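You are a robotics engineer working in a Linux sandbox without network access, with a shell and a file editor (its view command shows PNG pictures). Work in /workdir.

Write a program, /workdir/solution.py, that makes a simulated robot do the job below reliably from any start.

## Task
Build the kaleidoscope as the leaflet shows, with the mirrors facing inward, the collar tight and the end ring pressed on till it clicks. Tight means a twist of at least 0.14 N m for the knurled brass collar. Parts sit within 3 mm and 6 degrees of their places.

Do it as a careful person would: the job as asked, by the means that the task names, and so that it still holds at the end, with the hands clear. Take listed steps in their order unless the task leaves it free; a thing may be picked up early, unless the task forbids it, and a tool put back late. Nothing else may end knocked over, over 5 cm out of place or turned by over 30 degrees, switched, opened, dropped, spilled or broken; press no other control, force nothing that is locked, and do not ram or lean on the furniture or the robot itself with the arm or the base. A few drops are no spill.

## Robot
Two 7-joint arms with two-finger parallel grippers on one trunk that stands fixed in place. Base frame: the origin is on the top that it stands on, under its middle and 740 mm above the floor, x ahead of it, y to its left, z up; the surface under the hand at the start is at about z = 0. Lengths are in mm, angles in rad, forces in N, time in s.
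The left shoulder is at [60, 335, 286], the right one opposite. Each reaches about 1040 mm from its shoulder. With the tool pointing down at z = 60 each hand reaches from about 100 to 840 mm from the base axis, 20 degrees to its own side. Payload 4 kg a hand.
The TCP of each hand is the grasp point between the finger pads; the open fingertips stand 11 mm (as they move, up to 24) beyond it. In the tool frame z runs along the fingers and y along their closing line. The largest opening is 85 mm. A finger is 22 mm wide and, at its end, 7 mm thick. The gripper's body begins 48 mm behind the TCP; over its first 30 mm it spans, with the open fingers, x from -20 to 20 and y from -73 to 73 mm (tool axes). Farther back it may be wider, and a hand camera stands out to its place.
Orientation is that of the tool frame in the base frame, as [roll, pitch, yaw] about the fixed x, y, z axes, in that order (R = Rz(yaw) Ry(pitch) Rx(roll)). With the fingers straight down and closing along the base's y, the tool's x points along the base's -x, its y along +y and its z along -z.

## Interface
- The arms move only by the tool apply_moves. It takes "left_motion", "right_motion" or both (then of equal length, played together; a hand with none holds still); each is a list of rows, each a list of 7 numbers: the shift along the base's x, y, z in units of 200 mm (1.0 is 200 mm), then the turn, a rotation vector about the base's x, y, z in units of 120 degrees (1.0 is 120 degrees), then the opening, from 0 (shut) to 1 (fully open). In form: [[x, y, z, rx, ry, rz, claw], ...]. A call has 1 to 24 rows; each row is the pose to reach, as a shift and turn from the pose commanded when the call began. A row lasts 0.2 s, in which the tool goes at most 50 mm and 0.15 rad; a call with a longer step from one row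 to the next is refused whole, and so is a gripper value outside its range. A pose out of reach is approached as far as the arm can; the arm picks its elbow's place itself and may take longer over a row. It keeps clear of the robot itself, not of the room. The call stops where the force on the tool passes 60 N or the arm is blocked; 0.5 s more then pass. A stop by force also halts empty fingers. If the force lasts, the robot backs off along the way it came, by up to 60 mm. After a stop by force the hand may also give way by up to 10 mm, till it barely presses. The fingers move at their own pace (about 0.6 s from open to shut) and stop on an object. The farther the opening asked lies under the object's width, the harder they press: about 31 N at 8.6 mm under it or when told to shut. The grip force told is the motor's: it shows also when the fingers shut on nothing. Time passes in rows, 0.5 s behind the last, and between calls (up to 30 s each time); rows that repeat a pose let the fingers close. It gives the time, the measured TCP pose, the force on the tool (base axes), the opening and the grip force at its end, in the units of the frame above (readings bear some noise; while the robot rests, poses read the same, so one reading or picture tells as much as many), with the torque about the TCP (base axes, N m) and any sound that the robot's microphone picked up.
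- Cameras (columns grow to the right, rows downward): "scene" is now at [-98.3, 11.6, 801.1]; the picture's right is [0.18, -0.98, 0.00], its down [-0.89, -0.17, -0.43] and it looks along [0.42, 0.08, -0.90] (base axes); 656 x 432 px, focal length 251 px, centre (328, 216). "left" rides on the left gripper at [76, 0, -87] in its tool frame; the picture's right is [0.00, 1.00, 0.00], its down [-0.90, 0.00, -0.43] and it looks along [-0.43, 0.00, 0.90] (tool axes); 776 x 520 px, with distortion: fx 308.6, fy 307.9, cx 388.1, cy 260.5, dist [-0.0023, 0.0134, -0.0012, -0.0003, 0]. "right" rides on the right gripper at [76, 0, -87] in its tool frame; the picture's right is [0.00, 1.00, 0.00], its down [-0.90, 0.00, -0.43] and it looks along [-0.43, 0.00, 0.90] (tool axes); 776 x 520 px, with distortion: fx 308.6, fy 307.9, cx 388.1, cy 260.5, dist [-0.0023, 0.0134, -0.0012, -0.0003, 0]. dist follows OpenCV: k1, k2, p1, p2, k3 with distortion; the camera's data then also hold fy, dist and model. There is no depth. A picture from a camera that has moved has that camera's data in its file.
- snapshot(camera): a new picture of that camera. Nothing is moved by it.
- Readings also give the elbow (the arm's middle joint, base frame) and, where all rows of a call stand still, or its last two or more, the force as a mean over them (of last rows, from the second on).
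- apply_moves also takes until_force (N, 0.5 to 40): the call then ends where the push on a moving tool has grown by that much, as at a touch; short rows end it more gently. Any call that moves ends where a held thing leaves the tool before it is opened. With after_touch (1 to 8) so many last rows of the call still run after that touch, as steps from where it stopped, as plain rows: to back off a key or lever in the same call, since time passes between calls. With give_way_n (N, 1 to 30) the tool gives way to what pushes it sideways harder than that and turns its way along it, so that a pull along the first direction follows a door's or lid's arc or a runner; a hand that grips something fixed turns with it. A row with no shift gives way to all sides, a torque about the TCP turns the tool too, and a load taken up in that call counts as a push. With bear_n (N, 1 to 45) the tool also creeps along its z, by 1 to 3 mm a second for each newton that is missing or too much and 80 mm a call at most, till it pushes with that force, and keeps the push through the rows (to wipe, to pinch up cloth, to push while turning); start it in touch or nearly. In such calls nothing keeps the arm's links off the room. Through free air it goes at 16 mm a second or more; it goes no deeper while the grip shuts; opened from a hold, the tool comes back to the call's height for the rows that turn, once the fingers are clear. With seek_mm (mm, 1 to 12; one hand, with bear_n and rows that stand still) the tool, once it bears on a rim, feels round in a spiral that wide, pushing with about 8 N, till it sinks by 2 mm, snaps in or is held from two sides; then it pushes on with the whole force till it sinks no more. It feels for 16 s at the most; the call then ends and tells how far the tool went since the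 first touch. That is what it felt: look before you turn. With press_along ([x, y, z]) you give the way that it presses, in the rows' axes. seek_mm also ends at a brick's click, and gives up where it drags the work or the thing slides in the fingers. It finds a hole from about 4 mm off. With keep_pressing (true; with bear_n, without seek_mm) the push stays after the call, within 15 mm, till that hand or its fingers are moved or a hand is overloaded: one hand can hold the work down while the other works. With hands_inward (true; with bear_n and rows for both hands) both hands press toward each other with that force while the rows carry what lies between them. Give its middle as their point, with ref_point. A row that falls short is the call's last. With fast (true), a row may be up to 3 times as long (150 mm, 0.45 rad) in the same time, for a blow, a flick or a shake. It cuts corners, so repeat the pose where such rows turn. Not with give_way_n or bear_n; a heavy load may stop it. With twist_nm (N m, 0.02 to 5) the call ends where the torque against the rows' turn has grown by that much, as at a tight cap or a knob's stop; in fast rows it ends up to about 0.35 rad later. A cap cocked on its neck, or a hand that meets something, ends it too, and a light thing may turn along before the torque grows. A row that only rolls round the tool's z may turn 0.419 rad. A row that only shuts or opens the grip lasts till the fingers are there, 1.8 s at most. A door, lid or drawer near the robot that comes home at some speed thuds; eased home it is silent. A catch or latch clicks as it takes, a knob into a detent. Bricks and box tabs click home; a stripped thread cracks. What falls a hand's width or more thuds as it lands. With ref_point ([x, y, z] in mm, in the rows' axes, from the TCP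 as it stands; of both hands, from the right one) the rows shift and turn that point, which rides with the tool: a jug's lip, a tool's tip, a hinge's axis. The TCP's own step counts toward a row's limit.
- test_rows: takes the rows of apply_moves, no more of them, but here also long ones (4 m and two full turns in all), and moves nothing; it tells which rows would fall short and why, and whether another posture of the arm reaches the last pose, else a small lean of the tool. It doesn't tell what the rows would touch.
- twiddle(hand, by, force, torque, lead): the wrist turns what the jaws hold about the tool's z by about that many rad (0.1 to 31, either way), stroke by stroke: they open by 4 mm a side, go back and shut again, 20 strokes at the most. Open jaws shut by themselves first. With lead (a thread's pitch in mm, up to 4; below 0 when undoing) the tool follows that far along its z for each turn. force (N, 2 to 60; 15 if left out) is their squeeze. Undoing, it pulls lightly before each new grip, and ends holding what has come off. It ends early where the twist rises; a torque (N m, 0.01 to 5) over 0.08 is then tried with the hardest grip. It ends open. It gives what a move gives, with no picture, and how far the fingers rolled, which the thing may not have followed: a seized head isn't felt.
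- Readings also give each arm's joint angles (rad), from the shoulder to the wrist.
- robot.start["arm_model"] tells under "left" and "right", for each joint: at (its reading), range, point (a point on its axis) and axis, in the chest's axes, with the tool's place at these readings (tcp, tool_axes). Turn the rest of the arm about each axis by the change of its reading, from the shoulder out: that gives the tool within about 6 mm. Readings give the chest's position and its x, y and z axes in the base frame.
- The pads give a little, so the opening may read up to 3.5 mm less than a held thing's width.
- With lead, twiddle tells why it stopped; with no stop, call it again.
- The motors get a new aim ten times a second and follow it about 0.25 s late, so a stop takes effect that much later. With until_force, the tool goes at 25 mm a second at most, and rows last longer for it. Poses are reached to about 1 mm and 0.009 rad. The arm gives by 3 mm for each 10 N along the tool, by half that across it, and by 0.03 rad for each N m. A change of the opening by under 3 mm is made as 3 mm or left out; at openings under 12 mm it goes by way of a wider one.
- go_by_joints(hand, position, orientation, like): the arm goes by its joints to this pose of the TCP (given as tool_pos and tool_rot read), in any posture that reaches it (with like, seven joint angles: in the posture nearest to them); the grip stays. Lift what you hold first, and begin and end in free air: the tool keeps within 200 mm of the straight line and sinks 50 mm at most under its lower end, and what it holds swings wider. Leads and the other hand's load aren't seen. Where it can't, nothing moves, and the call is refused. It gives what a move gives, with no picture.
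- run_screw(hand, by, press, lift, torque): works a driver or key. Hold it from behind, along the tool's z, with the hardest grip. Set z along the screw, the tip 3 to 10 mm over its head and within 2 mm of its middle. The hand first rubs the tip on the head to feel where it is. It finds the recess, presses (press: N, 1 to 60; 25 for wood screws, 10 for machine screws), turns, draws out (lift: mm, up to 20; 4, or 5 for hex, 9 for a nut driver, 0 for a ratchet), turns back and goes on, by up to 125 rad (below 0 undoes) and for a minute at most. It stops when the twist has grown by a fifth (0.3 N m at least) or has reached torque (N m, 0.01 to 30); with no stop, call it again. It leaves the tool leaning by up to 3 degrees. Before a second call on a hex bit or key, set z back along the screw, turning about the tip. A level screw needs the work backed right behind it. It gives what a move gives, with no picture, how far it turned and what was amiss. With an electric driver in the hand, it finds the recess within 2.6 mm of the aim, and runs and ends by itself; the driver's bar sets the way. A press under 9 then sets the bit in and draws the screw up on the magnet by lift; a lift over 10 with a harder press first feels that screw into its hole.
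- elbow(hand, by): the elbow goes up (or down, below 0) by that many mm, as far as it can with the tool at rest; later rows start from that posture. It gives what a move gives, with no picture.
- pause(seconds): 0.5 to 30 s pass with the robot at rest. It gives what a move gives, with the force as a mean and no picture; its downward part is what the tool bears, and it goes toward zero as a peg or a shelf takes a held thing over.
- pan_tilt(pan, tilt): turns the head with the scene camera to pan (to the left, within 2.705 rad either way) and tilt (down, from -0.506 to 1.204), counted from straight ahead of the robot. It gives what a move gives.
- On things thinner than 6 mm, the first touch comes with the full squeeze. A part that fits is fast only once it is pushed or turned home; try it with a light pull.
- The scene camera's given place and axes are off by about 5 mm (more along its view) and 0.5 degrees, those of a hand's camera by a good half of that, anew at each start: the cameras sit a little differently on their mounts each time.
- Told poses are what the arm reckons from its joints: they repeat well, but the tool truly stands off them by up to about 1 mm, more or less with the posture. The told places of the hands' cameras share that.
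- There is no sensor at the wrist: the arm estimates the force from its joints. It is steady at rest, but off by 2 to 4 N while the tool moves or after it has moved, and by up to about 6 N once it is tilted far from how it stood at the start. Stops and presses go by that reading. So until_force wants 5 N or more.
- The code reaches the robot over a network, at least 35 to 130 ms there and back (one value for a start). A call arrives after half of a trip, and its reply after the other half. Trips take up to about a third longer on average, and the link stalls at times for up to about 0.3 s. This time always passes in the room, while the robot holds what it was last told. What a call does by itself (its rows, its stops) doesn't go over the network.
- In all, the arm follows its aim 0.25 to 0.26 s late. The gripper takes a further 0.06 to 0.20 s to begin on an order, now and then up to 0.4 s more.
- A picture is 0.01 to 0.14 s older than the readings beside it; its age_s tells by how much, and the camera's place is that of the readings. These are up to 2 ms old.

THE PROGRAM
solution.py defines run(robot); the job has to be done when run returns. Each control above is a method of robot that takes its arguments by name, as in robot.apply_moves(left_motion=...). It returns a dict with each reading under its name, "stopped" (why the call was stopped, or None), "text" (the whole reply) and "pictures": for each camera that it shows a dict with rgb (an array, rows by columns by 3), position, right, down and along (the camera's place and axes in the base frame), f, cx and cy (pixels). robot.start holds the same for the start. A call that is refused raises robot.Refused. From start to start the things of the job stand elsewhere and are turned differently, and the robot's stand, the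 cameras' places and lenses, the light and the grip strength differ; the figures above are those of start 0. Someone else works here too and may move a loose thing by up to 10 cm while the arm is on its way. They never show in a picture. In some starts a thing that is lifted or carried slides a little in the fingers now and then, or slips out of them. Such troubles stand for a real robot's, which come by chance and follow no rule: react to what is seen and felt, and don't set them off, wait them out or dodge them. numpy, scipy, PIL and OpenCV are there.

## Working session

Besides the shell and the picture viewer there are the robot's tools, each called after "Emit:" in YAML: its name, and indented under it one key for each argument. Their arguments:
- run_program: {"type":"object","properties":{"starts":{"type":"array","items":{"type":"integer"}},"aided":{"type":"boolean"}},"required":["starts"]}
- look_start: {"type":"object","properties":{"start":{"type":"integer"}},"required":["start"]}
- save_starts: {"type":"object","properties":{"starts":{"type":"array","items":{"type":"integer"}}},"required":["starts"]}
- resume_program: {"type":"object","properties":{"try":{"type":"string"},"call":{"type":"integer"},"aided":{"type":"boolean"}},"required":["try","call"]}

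Start 0 reads:
time_s: 0.0
left_tool_pos: [417.2, 468.4, 362.7]
left_tool_rot: [3.142, 0.0, -3.141]
left_force: [0.0, 0.0, 0.0]
left_moment: [0.0, 0.0, 0.0]
left_grip_width: 85.1
left_grip_force: 0.1
left_joint angles: [0.093, 0.173, 0.571, 1.51, -0.093, 1.485, -2.662]
left_elbow: [136.0, 329.0, 700.0]
right_tool_pos: [364.4, -257.9, 244.6]
right_tool_rot: [3.142, 0.004, 3.14]
right_force: [0.0, 0.0, 0.0]
right_moment: [0.0, 0.0, 0.0]
right_grip_width: 85.1
right_grip_force: 0.0
right_joint angles: [-1.813, -0.367, -1.653, 1.96, -0.398, 1.176, -2.829]
right_elbow: [85.9, -175.1, 676.0]
chest position: [-0.0, -0.1, 285.7]
chest axes: [[1.0, 0.0, 0.0], [0.0, 1.0, 0.0], [0.0, 0.0, 1.0]]
head pan, tilt: [0.185, 1.126]
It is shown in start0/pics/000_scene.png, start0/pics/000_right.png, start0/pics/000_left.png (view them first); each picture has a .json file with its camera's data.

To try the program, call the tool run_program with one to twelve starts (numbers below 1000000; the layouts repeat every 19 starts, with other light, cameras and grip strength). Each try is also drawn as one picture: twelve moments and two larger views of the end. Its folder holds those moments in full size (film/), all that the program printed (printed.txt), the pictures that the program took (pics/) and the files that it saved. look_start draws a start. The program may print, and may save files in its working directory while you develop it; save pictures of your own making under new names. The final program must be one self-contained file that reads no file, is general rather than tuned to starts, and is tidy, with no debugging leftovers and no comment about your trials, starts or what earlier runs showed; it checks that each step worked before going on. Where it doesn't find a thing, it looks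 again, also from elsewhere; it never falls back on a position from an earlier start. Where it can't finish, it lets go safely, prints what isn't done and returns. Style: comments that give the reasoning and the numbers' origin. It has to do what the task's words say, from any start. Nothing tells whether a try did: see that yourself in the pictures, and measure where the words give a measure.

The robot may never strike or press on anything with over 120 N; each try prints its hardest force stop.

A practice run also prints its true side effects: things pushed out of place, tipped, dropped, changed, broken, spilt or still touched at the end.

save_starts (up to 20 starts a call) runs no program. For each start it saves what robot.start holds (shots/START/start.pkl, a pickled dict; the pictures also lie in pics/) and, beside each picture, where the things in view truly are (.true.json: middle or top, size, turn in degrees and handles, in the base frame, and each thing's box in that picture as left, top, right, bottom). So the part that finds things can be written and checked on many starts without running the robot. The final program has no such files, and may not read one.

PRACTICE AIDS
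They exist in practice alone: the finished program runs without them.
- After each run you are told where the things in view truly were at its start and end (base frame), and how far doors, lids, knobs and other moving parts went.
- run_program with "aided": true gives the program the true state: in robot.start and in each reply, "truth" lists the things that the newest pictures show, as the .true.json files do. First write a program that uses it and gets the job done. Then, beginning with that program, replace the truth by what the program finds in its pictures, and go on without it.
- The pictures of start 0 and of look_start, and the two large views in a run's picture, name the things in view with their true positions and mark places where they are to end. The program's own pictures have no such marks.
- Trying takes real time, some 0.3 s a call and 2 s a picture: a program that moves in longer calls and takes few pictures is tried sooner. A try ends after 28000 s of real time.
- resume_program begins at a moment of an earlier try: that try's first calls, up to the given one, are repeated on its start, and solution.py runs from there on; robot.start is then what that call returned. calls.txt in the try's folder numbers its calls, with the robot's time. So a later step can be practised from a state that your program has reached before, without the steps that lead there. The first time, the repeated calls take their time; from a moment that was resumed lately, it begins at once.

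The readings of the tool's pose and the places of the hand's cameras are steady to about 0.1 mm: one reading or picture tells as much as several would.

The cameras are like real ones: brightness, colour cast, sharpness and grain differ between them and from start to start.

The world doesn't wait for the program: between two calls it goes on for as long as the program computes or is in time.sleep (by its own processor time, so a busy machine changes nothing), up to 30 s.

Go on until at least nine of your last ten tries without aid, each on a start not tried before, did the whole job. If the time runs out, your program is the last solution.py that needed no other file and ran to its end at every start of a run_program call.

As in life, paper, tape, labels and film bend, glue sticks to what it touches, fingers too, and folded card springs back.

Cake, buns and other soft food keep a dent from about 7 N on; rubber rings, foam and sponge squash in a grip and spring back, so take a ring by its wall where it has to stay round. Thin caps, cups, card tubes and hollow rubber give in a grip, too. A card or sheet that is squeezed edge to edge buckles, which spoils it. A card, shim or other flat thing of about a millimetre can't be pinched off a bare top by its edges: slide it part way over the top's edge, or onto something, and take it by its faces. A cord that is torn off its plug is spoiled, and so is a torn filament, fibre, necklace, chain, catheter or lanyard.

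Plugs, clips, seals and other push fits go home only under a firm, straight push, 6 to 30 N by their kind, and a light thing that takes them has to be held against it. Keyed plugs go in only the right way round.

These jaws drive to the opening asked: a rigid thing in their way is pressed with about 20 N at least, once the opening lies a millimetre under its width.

```bash
cd /workdir; ls -laR . | head -50; cat start0/pics/*.json
```

```text
.:
total 16
drwxr-xr-x  4 agent agent 4096 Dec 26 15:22 .
drwxr-xr-x 22 root  root  4096 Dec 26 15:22 ..
drwxr-xr-x  2 agent agent 4096 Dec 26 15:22 pics
drwxr-xr-x  3 agent agent 4096 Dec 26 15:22 start0

./pics:
total 8
drwxr-xr-x 2 agent agent 4096 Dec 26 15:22 .
drwxr-xr-x 4 agent agent 4096 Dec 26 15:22 ..

./start0:
total 12
drwxr-xr-x 3 agent agent 4096 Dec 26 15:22 .
drwxr-xr-x 4 agent agent 4096 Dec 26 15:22 ..
drwxr-xr-x 2 agent agent 4096 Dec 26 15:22 pics

./start0/pics:
total 1396
drwxr-xr-x 2 agent agent   4096 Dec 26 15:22 .
drwxr-xr-x 3 agent agent   4096 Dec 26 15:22 ..
-rw-r--r-- 1 agent agent    268 Jan  1  1970 000_left.json
-rw-r--r-- 1 agent agent 515839 Jan  1  1970 000_left.png
-rw-r--r-- 1 agent agent    274 Jan  1  1970 000_right.json
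-rw-r--r-- 1 agent agent 506544 Jan  1  1970 000_right.png
-rw-r--r-- 1 agent agent    194 Jan  1  1970 000_scene.json
-rw-r--r-- 1 agent agent 382705 Jan  1  1970 000_scene.png
{"position": [341.4, 468.0, 448.9], "right": [-0.0005, 1.0, 0.0009], "down": [0.9032, 0.0, 0.4292], "along": [0.4292, 0.001, -0.9032], "f": 308.6, "cx": 388.1, "cy": 260.5, "fy": 307.9, "dist": [-0.0023, 0.0134, -0.0012, -0.0003, 0], "model": "radial", "age_s": 0.034}{"position": [288.6, -257.9, 331.8], "right": [0.0017, 1.0, 0.0007], "down": [0.9011, -0.0018, 0.4337], "along": [0.4337, -0.0002, -0.9011], "f": 308.6, "cx": 388.1, "cy": 260.5, "fy": 307.9, "dist": [-0.0023, 0.0134, -0.0012, -0.0003, 0], "model": "radial", "age_s": 0.026}{"position": [-98.3, 11.6, 801.1], "right": [0.1848, -0.9828, 0.0], "down": [-0.8872, -0.1668, -0.4302], "along": [0.4228, 0.0795, -0.9027], "f": 251.0, "cx": 328.0, "cy": 216.0, "age_s": 0.043}
```

View /workdir/start0/pics/000_scene.png

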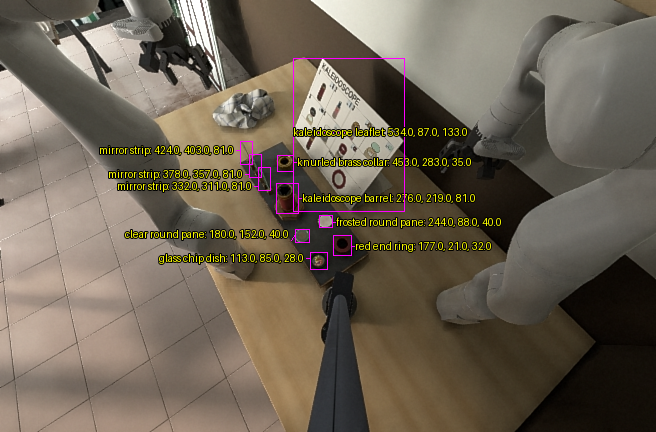

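View /workdir/start0/pics/000_right.png

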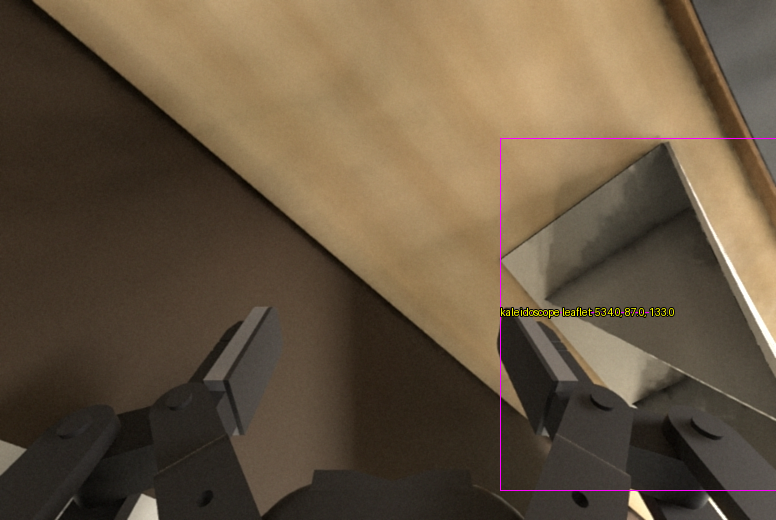

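View /workdir/start0/pics/000_left.png

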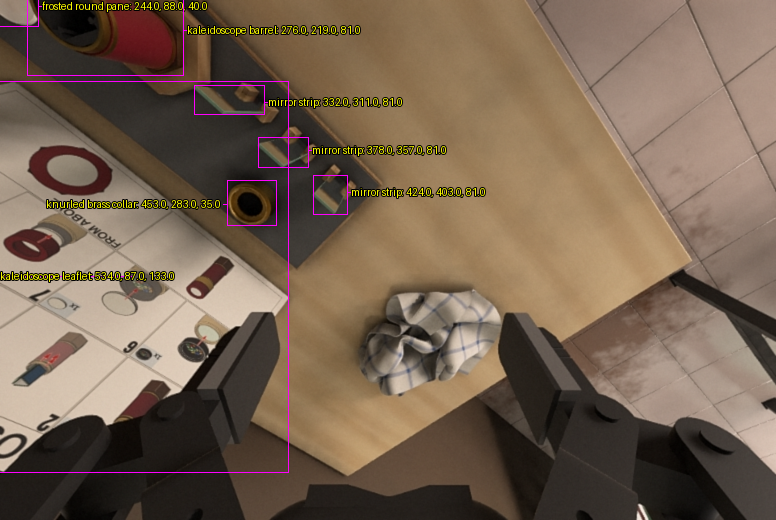

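Emit:
save_starts:
  starts: [0,1,2,3,4,5,6,7,8,9,10,11,12,13,14,15,16,17,18]

```text
shots/0: start.pkl, pics/000_scene.true.json, pics/000_right.true.json, pics/000_left.true.json
shots/1: start.pkl, pics/000_scene.true.json, pics/000_right.true.json, pics/000_left.true.json
shots/2: start.pkl, pics/000_scene.true.json, pics/000_right.true.json, pics/000_left.true.json
shots/3: start.pkl, pics/000_scene.true.json, pics/000_right.true.json, pics/000_left.true.json
shots/4: start.pkl, pics/000_scene.true.json, pics/000_right.true.json, pics/000_left.true.json
shots/5: start.pkl, pics/000_scene.true.json, pics/000_right.true.json, pics/000_left.true.json
shots/6: start.pkl, pics/000_scene.true.json, pics/000_right.true.json, pics/000_left.true.json
shots/7: start.pkl, pics/000_scene.true.json, pics/000_right.true.json, pics/000_left.true.json
shots/8: start.pkl, pics/000_scene.true.json, pics/000_right.true.json, pics/000_left.true.json
shots/9: start.pkl, pics/000_scene.true.json, pics/000_right.true.json, pics/000_left.true.json
shots/10: start.pkl, pics/000_scene.true.json, pics/000_right.true.json, pics/000_left.true.json
shots/11: start.pkl, pics/000_scene.true.json, pics/000_right.true.json, pics/000_left.true.json
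shots/12: start.pkl, pics/000_scene.true.json, pics/000_right.true.json, pics/000_left.true.json
shots/13: start.pkl, pics/000_scene.true.json, pics/000_right.true.json, pics/000_left.true.json
shots/14: start.pkl, pics/000_scene.true.json, pics/000_right.true.json, pics/000_left.true.json
shots/15: start.pkl, pics/000_scene.true.json, pics/000_right.true.json, pics/000_left.true.json
shots/16: start.pkl, pics/000_scene.true.json, pics/000_right.true.json, pics/000_left.true.json
shots/17: start.pkl, pics/000_scene.true.json, pics/000_right.true.json, pics/000_left.true.json
shots/18: start.pkl, pics/000_scene.true.json, pics/000_right.true.json, pics/000_left.true.json
```

```bash
cd /workdir; ls -R shots | head -30; cat shots/0/pics/*scene*.true.json; nproc; free -g; python3 -c "import cv2,scipy,numpy,sys;print(cv2.__version__,scipy.__version__,numpy.__version__,sys.version)"; pip list 2>/dev/null
```

```text
shots:
0
1
10
11
12
13
14
15
16
17
18
2
3
4
5
6
7
8
9

shots/0:
pics
start.pkl

shots/0/pics:
000_left.json
000_left.png
000_left.true.json
000_right.json
{"time_s": 0.0, "things": [{"name": "mirror strip", "centre": [424.0, 403.0, 81.0], "size": [28.0, 3.0, 122.0], "yaw": -135.0, "tilt": 0, "foot_top_z": [20.0, 142.0], "box": [240, 141, 252, 164]}, {"name": "mirror strip", "centre": [378.0, 357.0, 81.0], "size": [28.0, 3.0, 122.0], "yaw": -135.0, "tilt": 0, "foot_top_z": [20.0, 142.0], "box": [249, 154, 261, 177]}, {"name": "mirror strip", "centre": [332.0, 311.0, 81.0], "size": [28.0, 3.0, 122.0], "yaw": -135.0, "tilt": 0, "foot_top_z": [20.0, 142.0], "box": [258, 167, 270, 190]}, {"name": "clear round pane", "centre": [180.0, 152.0, 40.0], "size": [44.0, 44.0, 3.0], "yaw": -45.0, "tilt": 0, "foot_top_z": [38.0, 41.0], "box": [295, 229, 309, 242]}, {"name": "glass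 chip dish", "centre": [113.0, 85.0, 28.0], "size": [50.0, 50.0, 16.0], "yaw": -45.0, "tilt": 0, "foot_top_z": [20.0, 37.0], "box": [310, 252, 327, 269]}, {"name": "frosted round pane", "centre": [244.0, 88.0, 40.0], "size": [44.0, 44.0, 4.0], "yaw": -45.0, "tilt": 0, "foot_top_z": [38.0, 42.0], "box": [319, 215, 332, 227]}, {"name": "knurled brass collar", "centre": [453.0, 283.0, 35.0], "size": [56.0, 56.0, 30.0], "yaw": -45.0, "tilt": 0, "foot_top_z": [20.0, 50.0], "box": [277, 155, 293, 171]}, {"name": "red end ring", "centre": [177.0, 21.0, 32.0], "size": [57.0, 57.0, 24.0], "yaw": -45.0, "tilt": 0, "foot_top_z": [20.0, 44.0], "box": [333, 235, 351, 255]}, {"name": "kaleidoscope barrel", "centre": [276.0, 219.0, 81.0], "size": [61.0, 53.0, 122.0], "yaw": -135.0, "tilt": 0, "foot_top_z": [20.0, 142.0], "box": [276, 183, 298, 213]}, {"name": "kaleidoscope leaflet", "centre": [534.0, 87.0, 133.0], "size": [420.0, 193.0, 265.0], "yaw": -137.0, "tilt": 0, "foot_top_z": [0.0, 265.0], "box": [293, 58, 404, 211]}]}2
               total        used        free      shared  buff/cache   available
Mem:               3           0           3           0           0           3
Swap:              0           0           0
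4.12.0 1.16.1 2.3.5 3.13.15 (main, Aug  5 2026, 12:25:43) [GCC 15.3.0]
```

```bash
cd /workdir; cat > t1.py <<'E'
import json,pickle,glob,numpy as np,cv2
for s in range(19):
    th={}
    for c in ['scene','left','right']:
        d=json.load(open(f'shots/{s}/pics/000_{c}.true.json'))
        if c=='scene': T=d['things']
    st=pickle.load(open(f'shots/{s}/start.pkl','rb'))
    print('---',s,st['left_tool_pos'],st['right_tool_pos'],st.get('head pan, tilt'))
    for t in T: print('   ',t['name'],t['centre'],t['size'],t['yaw'],t['tilt'],t['foot_top_z'])
st=pickle.load(open(f'shots/0/start.pkl','rb'))
for k,v in st.items():
    if k!='pictures': print(k,repr(v))
print({k:{a:b for a,b in v.items() if a!='rgb'} for k,v in st['pictures'].items()})
ims=[cv2.imread(f'shots/{s}/pics/000_scene.png') for s in range(19)]
ims.append(ims[0]*0)
print([i.shape for i in ims])
for k in range(0,20,9):
    a=ims[k:k+9]
    while len(a)<9:a.append(ims[0]*0)
    cv2.imwrite(f'pics/m{k}.png',np.vstack([np.hstack(a[i:i+3]) for i in (0,3,6)]))
E
python3 t1.py
```

```text
--- 0 [417.2, 468.4, 362.7] [364.4, -257.9, 244.6] [0.185, 1.126]
    mirror strip [424.0, 403.0, 81.0] [28.0, 3.0, 122.0] -135.0 0 [20.0, 142.0]
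    mirror strip [378.0, 357.0, 81.0] [28.0, 3.0, 122.0] -135.0 0 [20.0, 142.0]
    mirror strip [332.0, 311.0, 81.0] [28.0, 3.0, 122.0] -135.0 0 [20.0, 142.0]
    clear round pane [180.0, 152.0, 40.0] [44.0, 44.0, 3.0] -45.0 0 [38.0, 41.0]
    glass chip dish [113.0, 85.0, 28.0] [50.0, 50.0, 16.0] -45.0 0 [20.0, 37.0]
    frosted round pane [244.0, 88.0, 40.0] [44.0, 44.0, 4.0] -45.0 0 [38.0, 42.0]
    knurled brass collar [453.0, 283.0, 35.0] [56.0, 56.0, 30.0] -45.0 0 [20.0, 50.0]
    red end ring [177.0, 21.0, 32.0] [57.0, 57.0, 24.0] -45.0 0 [20.0, 44.0]
    kaleidoscope barrel [276.0, 219.0, 81.0] [61.0, 53.0, 122.0] -135.0 0 [20.0, 142.0]
    kaleidoscope leaflet [534.0, 87.0, 133.0] [420.0, 193.0, 265.0] -137.0 0 [0.0, 265.0]
--- 1 [420.7, 465.1, 367.6] [363.9, -257.7, 244.1] [0.234, 1.119]
    mirror strip [424.0, 403.0, 81.0] [28.0, 3.0, 122.0] -135.0 0 [20.0, 142.0]
    mirror strip [378.0, 357.0, 81.0] [28.0, 3.0, 122.0] -135.0 0 [20.0, 142.0]
    mirror strip [332.0, 311.0, 81.0] [28.0, 3.0, 122.0] -135.0 0 [20.0, 142.0]
    clear round pane [180.0, 152.0, 40.0] [44.0, 44.0, 3.0] -45.0 0 [38.0, 41.0]
    glass chip dish [113.0, 85.0, 28.0] [50.0, 50.0, 16.0] -45.0 0 [20.0, 37.0]
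    frosted round pane [244.0, 88.0, 40.0] [44.0, 44.0, 4.0] -45.0 0 [38.0, 42.0]
    knurled brass collar [453.0, 283.0, 35.0] [56.0, 56.0, 30.0] -45.0 0 [20.0, 50.0]
    red end ring [177.0, 21.0, 32.0] [57.0, 57.0, 24.0] -45.0 0 [20.0, 44.0]
    kaleidoscope leaflet [514.0, 37.0, 133.0] [420.0, 193.0, 265.0] -144.0 0 [0.0, 265.0]
    kaleidoscope barrel [276.0, 219.0, 81.0] [61.0, 53.0, 122.0] -135.0 0 [20.0, 142.0]
--- 2 [535.6, -89.5, 285.5] [412.1, -625.8, 333.5] [-1.011, 1.098]
    mirror strip [165.0, -65.0, 81.0] [28.0, 3.0, 122.0] -90.0 0 [20.0, 142.0]
    mirror strip [165.0, -130.0, 81.0] [28.0, 3.0, 122.0] -90.0 0 [20.0, 142.0]
    mirror strip [165.0, -195.0, 81.0] [28.0, 3.0, 122.0] -90.0 0 [20.0, 142.0]
    frosted round pane [260.0, -415.0, 40.0] [44.0, 44.0, 4.0] 0.0 0 [38.0, 42.0]
    knurled brass collar [270.0, -130.0, 35.0] [56.0, 56.0, 30.0] 0.0 0 [20.0, 50.0]
    red end ring [260.0, -510.0, 32.0] [57.0, 57.0, 24.0] 0.0 0 [20.0, 44.0]
    kaleidoscope leaflet [483.0, -409.0, 133.0] [420.0, 193.0, 265.0] -94.0 0 [0.0, 265.0]
--- 3 [381.5, 523.9, 347.1] [364.0, -257.8, 244.3] [0.367, 1.075]
    mirror strip [424.0, 403.0, 81.0] [28.0, 3.0, 122.0] -135.0 0 [20.0, 142.0]
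    mirror strip [378.0, 357.0, 81.0] [28.0, 3.0, 122.0] -135.0 0 [20.0, 142.0]
    mirror strip [332.0, 311.0, 81.0] [28.0, 3.0, 122.0] -135.0 0 [20.0, 142.0]
    clear round pane [180.0, 152.0, 40.0] [44.0, 44.0, 3.0] -45.0 0 [38.0, 41.0]
    glass chip dish [113.0, 85.0, 28.0] [50.0, 50.0, 16.0] -45.0 0 [20.0, 37.0]
    frosted round pane [244.0, 88.0, 40.0] [44.0, 44.0, 4.0] -45.0 0 [38.0, 42.0]
    knurled brass collar [453.0, 283.0, 35.0] [56.0, 56.0, 30.0] -45.0 0 [20.0, 50.0]
    red end ring [177.0, 21.0, 32.0] [57.0, 57.0, 24.0] -45.0 0 [20.0, 44.0]
    kaleidoscope leaflet [503.0, 54.0, 133.0] [420.0, 193.0, 265.0] -130.0 0 [0.0, 265.0]
    kaleidoscope barrel [276.0, 219.0, 81.0] [61.0, 53.0, 122.0] -135.0 0 [20.0, 142.0]
--- 4 [421.0, 464.8, 325.3] [363.7, -257.8, 245.1] [0.305, 1.089]
    mirror strip [424.0, 403.0, 81.0] [28.0, 3.0, 122.0] -135.0 0 [20.0, 142.0]
    mirror strip [378.0, 357.0, 81.0] [28.0, 3.0, 122.0] -135.0 0 [20.0, 142.0]
    mirror strip [332.0, 311.0, 81.0] [28.0, 3.0, 122.0] -135.0 0 [20.0, 142.0]
    clear round pane [180.0, 152.0, 40.0] [44.0, 44.0, 3.0] -45.0 0 [38.0, 41.0]
    glass chip dish [113.0, 85.0, 28.0] [50.0, 50.0, 16.0] -45.0 0 [20.0, 37.0]
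    frosted round pane [244.0, 88.0, 40.0] [44.0, 44.0, 4.0] -45.0 0 [38.0, 42.0]
    knurled brass collar [453.0, 283.0, 35.0] [56.0, 56.0, 30.0] -45.0 0 [20.0, 50.0]
    red end ring [177.0, 21.0, 32.0] [57.0, 57.0, 24.0] -45.0 0 [20.0, 44.0]
    kaleidoscope barrel [276.0, 219.0, 81.0] [61.0, 53.0, 122.0] -135.0 0 [20.0, 142.0]
    kaleidoscope work board [301.0, 194.0, 24.0] [560.0, 190.0, 48.0] -135.0 0 [0.0, 48.0]Traceback (most recent call last):
  File "/workdir/t1.py", line 9, in <module>
    for t in T: print('   ',t['name'],t['centre'],t['size'],t['yaw'],t['tilt'],t['foot_top_z'])
                                                  ~^^^^^^^^
KeyError: 'size'
```

```bash
cd /workdir; cat > t1.py <<'E'
import json,pickle,glob,numpy as np,cv2
for s in range(19):
    T={}
    for c in ['scene','left','right']:
        d=json.load(open(f'shots/{s}/pics/000_{c}.true.json'))
        for t in d['things']:
            t.pop('box',None)
            T[(t['name'],str(t.get('centre')))]=t
    st=pickle.load(open(f'shots/{s}/start.pkl','rb'))
    print('---',s,st['left_tool_pos'],st['right_tool_pos'],st.get('head pan, tilt'))
    for t in T.values():
        if 'size' not in t: print(t)
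        elif any(k in t['name'] for k in ['barrel','leaflet','board','collar','dish']) or s==4 : print('   ',t['name'],t['centre'],t['yaw'])
st=pickle.load(open(f'shots/0/start.pkl','rb'))
for k,v in st.items():
    if k!='pictures': print(k,repr(v))
print({k:{a:b for a,b in v.items() if a!='rgb'} for k,v in st['pictures'].items()})
ims=[cv2.imread(f'shots/{s}/pics/000_scene.png') for s in range(19)]
ims.append(ims[0]*0)
print([i.shape for i in ims])
for k in range(0,20,9):
    a=ims[k:k+9]
    while len(a)<9:a.append(ims[0]*0)
    cv2.imwrite(f'pics/m{k}.png',np.vstack([np.hstack(a[i:i+3]) for i in (0,3,6)]))
E
python3 t1.py
```

```text
--- 0 [417.2, 468.4, 362.7] [364.4, -257.9, 244.6] [0.185, 1.126]
    glass chip dish [113.0, 85.0, 28.0] -45.0
    knurled brass collar [453.0, 283.0, 35.0] -45.0
    kaleidoscope barrel [276.0, 219.0, 81.0] -135.0
    kaleidoscope leaflet [534.0, 87.0, 133.0] -137.0
--- 1 [420.7, 465.1, 367.6] [363.9, -257.7, 244.1] [0.234, 1.119]
    glass chip dish [113.0, 85.0, 28.0] -45.0
    knurled brass collar [453.0, 283.0, 35.0] -45.0
    kaleidoscope leaflet [514.0, 37.0, 133.0] -144.0
    kaleidoscope barrel [276.0, 219.0, 81.0] -135.0
--- 2 [535.6, -89.5, 285.5] [412.1, -625.8, 333.5] [-1.011, 1.098]
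    knurled brass collar [270.0, -130.0, 35.0] 0.0
    kaleidoscope leaflet [483.0, -409.0, 133.0] -94.0
--- 3 [381.5, 523.9, 347.1] [364.0, -257.8, 244.3] [0.367, 1.075]
    glass chip dish [113.0, 85.0, 28.0] -45.0
    knurled brass collar [453.0, 283.0, 35.0] -45.0
    kaleidoscope leaflet [503.0, 54.0, 133.0] -130.0
    kaleidoscope barrel [276.0, 219.0, 81.0] -135.0
--- 4 [421.0, 464.8, 325.3] [363.7, -257.8, 245.1] [0.305, 1.089]
    mirror strip [424.0, 403.0, 81.0] -135.0
    mirror strip [378.0, 357.0, 81.0] -135.0
    mirror strip [332.0, 311.0, 81.0] -135.0
    clear round pane [180.0, 152.0, 40.0] -45.0
    glass chip dish [113.0, 85.0, 28.0] -45.0
    frosted round pane [244.0, 88.0, 40.0] -45.0
    knurled brass collar [453.0, 283.0, 35.0] -45.0
    red end ring [177.0, 21.0, 32.0] -45.0
    kaleidoscope barrel [276.0, 219.0, 81.0] -135.0
    kaleidoscope work board [301.0, 194.0, 24.0] -135.0
{'name': 'checked cloth', 'centre': [720.0, 518.0, 21.0], 'corners': [[802.0, 622.0, 1.0], [662.0, 660.0, 13.0], [607.0, 481.0, 23.0], [760.0, 416.0, 23.0]], 'top_z': 75.0, 'own_corners': [[818.0, 454.0, 1.0], [692.0, 438.0, 1.0], [681.0, 539.0, 31.0], [802.0, 622.0, 1.0]], 'lies_open': 0.27}
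    kaleidoscope leaflet [546.0, 98.0, 133.0] -130.0
--- 5 [377.8, 535.4, 368.7] [363.9, -258.0, 244.1] [0.52, 1.026]
    glass chip dish [113.0, 156.0, 28.0] -45.0
    knurled brass collar [453.0, 354.0, 35.0] -45.0
    kaleidoscope leaflet [440.0, 55.0, 133.0] -144.0
    kaleidoscope barrel [276.0, 290.0, 81.0] -135.0
--- 6 [365.6, 509.5, 370.0] [376.0, 3.3, 284.6] [0.483, 1.042]
    glass chip dish [113.0, 156.0, 28.0] -45.0
    knurled brass collar [452.0, 354.0, 35.0] -45.0
    kaleidoscope leaflet [462.0, 68.0, 133.0] -130.0
    kaleidoscope barrel [276.0, 290.0, 81.0] -135.0
    kaleidoscope work board [300.0, 265.0, 24.0] -135.0
--- 7 [414.6, 486.3, 386.2] [364.3, -258.2, 244.2] [0.283, 1.094]
    glass chip dish [113.0, 85.0, 28.0] -45.0
    knurled brass collar [453.0, 283.0, 35.0] -45.0
    kaleidoscope leaflet [470.0, 24.0, 133.0] -141.0
    kaleidoscope barrel [276.0, 219.0, 81.0] -135.0
--- 8 [437.8, 466.1, 372.3] [363.6, -257.9, 244.0] [0.675, 1.073]
    glass chip dish [113.0, 156.0, 28.0] -45.0
    knurled brass collar [453.0, 354.0, 35.0] -45.0
    kaleidoscope leaflet [393.0, 52.0, 133.0] -134.0
    kaleidoscope barrel [276.0, 290.0, 81.0] -135.0
    kaleidoscope work board [301.0, 265.0, 24.0] -135.0
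--- 9 [538.0, -77.0, 284.7] [367.3, -401.5, 392.8] [-0.66, 1.126]
    glass chip dish [170.0, -510.0, 28.0] 0.0
    knurled brass collar [270.0, -130.0, 35.0] 0.0
    kaleidoscope leaflet [469.0, -410.0, 133.0] -91.0
    kaleidoscope barrel [190.0, -300.0, 81.0] -90.0
    kaleidoscope work board [225.0, -300.0, 24.0] -90.0
--- 10 [397.8, 573.1, 366.0] [363.7, -257.9, 244.2] [0.637, 1.189]
    glass chip dish [113.0, 85.0, 28.0] -45.0
    knurled brass collar [453.0, 283.0, 35.0] -45.0
    kaleidoscope leaflet [537.0, 74.0, 133.0] -128.0
--- 11 [445.2, 606.9, 309.7] [375.4, 18.8, 285.3] [0.129, 1.14]
    glass chip dish [113.0, 156.0, 28.0] -45.0
    knurled brass collar [452.0, 354.0, 35.0] -45.0
    kaleidoscope leaflet [433.0, 39.0, 133.0] -133.0
    kaleidoscope barrel [276.0, 290.0, 81.0] -135.0
    kaleidoscope work board [300.0, 265.0, 24.0] -135.0
{'name': 'checked cloth', 'centre': [719.0, 589.0, 21.0], 'corners': [[801.0, 693.0, 1.0], [662.0, 731.0, 13.0], [606.0, 552.0, 23.0], [759.0, 487.0, 23.0]], 'top_z': 75.0, 'own_corners': [[818.0, 525.0, 1.0], [692.0, 509.0, 1.0], [681.0, 610.0, 31.0], [801.0, 693.0, 1.0]], 'lies_open': 0.27}
--- 12 [374.7, 559.6, 355.2] [364.1, -257.6, 244.6] [0.75, 0.955]
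    glass chip dish [113.0, 85.0, 28.0] -45.0
    knurled brass collar [453.0, 283.0, 35.0] -45.0
    kaleidoscope leaflet [473.0, 18.0, 133.0] -141.0
--- 13 [394.0, 488.2, 370.3] [363.8, -257.7, 244.2] [0.339, 1.077]
    glass chip dish [113.0, 85.0, 28.0] -45.0
    knurled brass collar [453.0, 283.0, 35.0] -45.0
    kaleidoscope leaflet [490.0, 38.0, 133.0] -134.0
    kaleidoscope barrel [276.0, 219.0, 81.0] -135.0
--- 14 [537.1, -83.1, 284.8] [406.8, -633.2, 305.6] [-0.897, 1.117]
    knurled brass collar [270.0, -130.0, 35.0] 0.0
    kaleidoscope leaflet [475.0, -394.0, 133.0] -80.0
--- 15 [541.3, -50.7, 285.3] [373.5, -395.2, 350.1] [-0.387, 0.949]
    glass chip dish [170.0, -510.0, 28.0] 0.0
    knurled brass collar [270.0, -130.0, 35.0] 0.0
    kaleidoscope leaflet [487.0, -376.0, 133.0] -91.0
    kaleidoscope barrel [190.0, -300.0, 81.0] -90.0
    kaleidoscope work board [225.0, -300.0, 24.0] -90.0
--- 16 [369.5, 508.5, 393.3] [363.8, -257.6, 244.0] [0.232, 1.103]
    glass chip dish [113.0, 85.0, 28.0] -45.0
    knurled brass collar [453.0, 283.0, 35.0] -45.0
    kaleidoscope leaflet [532.0, 101.0, 133.0] -138.0
    kaleidoscope barrel [276.0, 219.0, 81.0] -135.0
--- 17 [536.5, -88.2, 284.9] [349.1, -521.0, 395.2] [-0.586, 1.08]
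    glass chip dish [170.0, -510.0, 28.0] 0.0
    knurled brass collar [270.0, -130.0, 35.0] 0.0
    kaleidoscope leaflet [460.0, -415.0, 133.0] -92.0
    kaleidoscope barrel [190.0, -300.0, 81.0] -90.0
--- 18 [357.0, 544.7, 380.3] [364.0, -257.9, 244.3] [0.175, 1.044]
    glass chip dish [113.0, 156.0, 28.0] -45.0
    knurled brass collar [453.0, 354.0, 35.0] -45.0
    kaleidoscope leaflet [438.0, 63.0, 133.0] -139.0
    kaleidoscope barrel [276.0, 290.0, 81.0] -135.0
stopped None
text 'time_s: 0.0\nleft_tool_pos: [417.2, 468.4, 362.7]\nleft_tool_rot: [3.142, 0.0, -3.141]\nleft_force: [0.0, 0.0, 0.0]\nleft_moment: [0.0, 0.0, 0.0]\nleft_grip_width: 85.1\nleft_grip_force: 0.1\nleft_joint angles: [0.093, 0.173, 0.571, 1.51, -0.093, 1.485, -2.662]\nleft_elbow: [136.0, 329.0, 700.0]\nright_tool_pos: [364.4, -257.9, 244.6]\nright_tool_rot: [3.142, 0.004, 3.14]\nright_force: [0.0, 0.0, 0.0]\nright_moment: [0.0, 0.0, 0.0]\nright_grip_width: 85.1\nright_grip_force: 0.0\nright_joint angles: [-1.813, -0.367, -1.653, 1.96, -0.398, 1.176, -2.829]\nright_elbow: [85.9, -175.1, 676.0]\nchest position: [-0.0, -0.1, 285.7]\nchest axes: [[1.0, 0.0, 0.0], [0.0, 1.0, 0.0], [0.0, 0.0, 1.0]]\nhead pan, tilt: [0.185, 1.126]'
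time_s 0.0
left_tool_pos [417.2, 468.4, 362.7]
left_tool_rot [3.142, 0.0, -3.141]
left_force [0.0, 0.0, 0.0]
left_moment [0.0, 0.0, 0.0]
left_grip_width 85.1
left_grip_force 0.1
left_joint angles [0.093, 0.173, 0.571, 1.51, -0.093, 1.485, -2.662]
left_elbow [136.0, 329.0, 700.0]
right_tool_pos [364.4, -257.9, 244.6]
right_tool_rot [3.142, 0.004, 3.14]
right_force [0.0, 0.0, 0.0]
right_moment [0.0, 0.0, 0.0]
right_grip_width 85.1
right_grip_force 0.0
right_joint angles [-1.813, -0.367, -1.653, 1.96, -0.398, 1.176, -2.829]
right_elbow [85.9, -175.1, 676.0]
chest position [-0.0, -0.1, 285.7]
chest axes [[1.0, 0.0, 0.0], [0.0, 1.0, 0.0], [0.0, 0.0, 1.0]]
head pan, tilt [0.185, 1.126]
arm_model {'left': {'at': [0.0925, 0.17349, 0.57107, 1.50988, -0.09285, 1.48597, -2.66233], 'range': [[-3.05433, 3.05433], [-2.19911, 2.19911], [-3.05433, 3.05433], [0.03491, 2.53073], [-3.05433, 3.05433], [-2.04204, 2.04204], [-3.05433, 3.05433]], 'point': [[60.0, 330.0, -128.3], [60.5, 335.4, 0.0], [97.3, 338.3, 207.3], [136.3, 329.3, 413.9], [323.4, 419.5, 395.6], [417.1, 468.1, 386.6], [417.1, 468.1, 219.1]], 'axis': [[0.0, 0.0, -1.0], [0.0923, 0.9957, 0.0], [0.1719, -0.0159, 0.985], [-0.4525, 0.8869, 0.0933], [0.8839, 0.4599, -0.085], [-0.4615, 0.8871, 0.001], [-0.0007, 0.0008, -1.0]], 'slides': [False, False, False, False, False, False, False], 'tcp': [417.0, 468.2, 77.1], 'tool_axes': [[-1.0, -0.0004, 0.0007], [-0.0004, 1.0, 0.0008], [-0.0007, 0.0008, -1.0]]}, 'right': {'at': [-1.81357, -0.36617, -1.65265, 1.96018, -0.39828, 1.17565, -2.82866], 'range': [[-3.05433, 3.05433], [-2.19911, 2.19911], [-3.05433, 3.05433], [0.03491, 2.53073], [-3.05433, 3.05433], [-2.04204, 2.04204], [-3.05433, 3.05433]], 'point': [[60.0, -330.0, -128.3], [54.8, -328.7, 0.0], [66.7, -254.1, 196.5], [85.7, -175.0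, 390.6], [269.9, -228.5, 308.8], [363.1, -258.6, 268.4], [363.9, -258.3, 101.0]], 'axis': [[0.0, 0.0, 1.0], [0.9707, -0.2403, 0.0], [-0.0861, -0.3476, -0.9337], [0.1442, 0.9229, -0.3569], [-0.8794, 0.2849, 0.3815], [0.3089, 0.9511, 0.0017], [-0.0041, -0.0005, 1.0]], 'slides': [False, False, False, False, False, False, False], 'tcp': [364.4, -258.2, -41.1], 'tool_axes': [[-1.0, 0.0012, -0.0041], [0.0012, 1.0, 0.0005], [0.0041, 0.0005, -1.0]]}}
{'scene': {'position': array([-98.3,  11.6, 801.1]), 'right': array([ 0.1848, -0.9828,  0.    ]), 'down': array([-0.8872, -0.1668, -0.4302]), 'along': array([ 0.4228,  0.0795, -0.9027]), 'f': 251.0, 'cx': 328.0, 'cy': 216.0, 'age_s': 0.043}, 'right': {'position': array([ 288.6, -257.9,  331.8]), 'right': array([1.7e-03, 1.0e+00, 7.0e-04]), 'down': array([ 0.9011, -0.0018,  0.4337]), 'along': array([ 4.337e-01, -2.000e-04, -9.011e-01]), 'f': 308.6, 'cx': 388.1, 'cy': 260.5, 'fy': 307.9, 'dist': array([-0.0023,  0.0134, -0.0012, -0.0003,  0.    ]), 'model': 'radial', 'age_s': 0.026}, 'left': {'position': array([341.4, 468. , 448.9]), 'right': array([-5.e-04,  1.e+00,  9.e-04]), 'down': array([0.9032, 0.    , 0.4292]), 'along': array([ 0.4292,  0.001 , -0.9032]), 'f': 308.6, 'cx': 388.1, 'cy': 260.5, 'fy': 307.9, 'dist': array([-0.0023,  0.0134, -0.0012, -0.0003,  0.    ]), 'model': 'radial', 'age_s': 0.034}}
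[(432, 656, 3), (432, 656, 3), (432, 656, 3), (432, 656, 3), (432, 656, 3), (432, 656, 3), (432, 656, 3), (432, 656, 3), (432, 656, 3), (432, 656, 3), (432, 656, 3), (432, 656, 3), (432, 656, 3), (432, 656, 3), (432, 656, 3), (432, 656, 3), (432, 656, 3), (432, 656, 3), (432, 656, 3), (432, 656, 3)]
```

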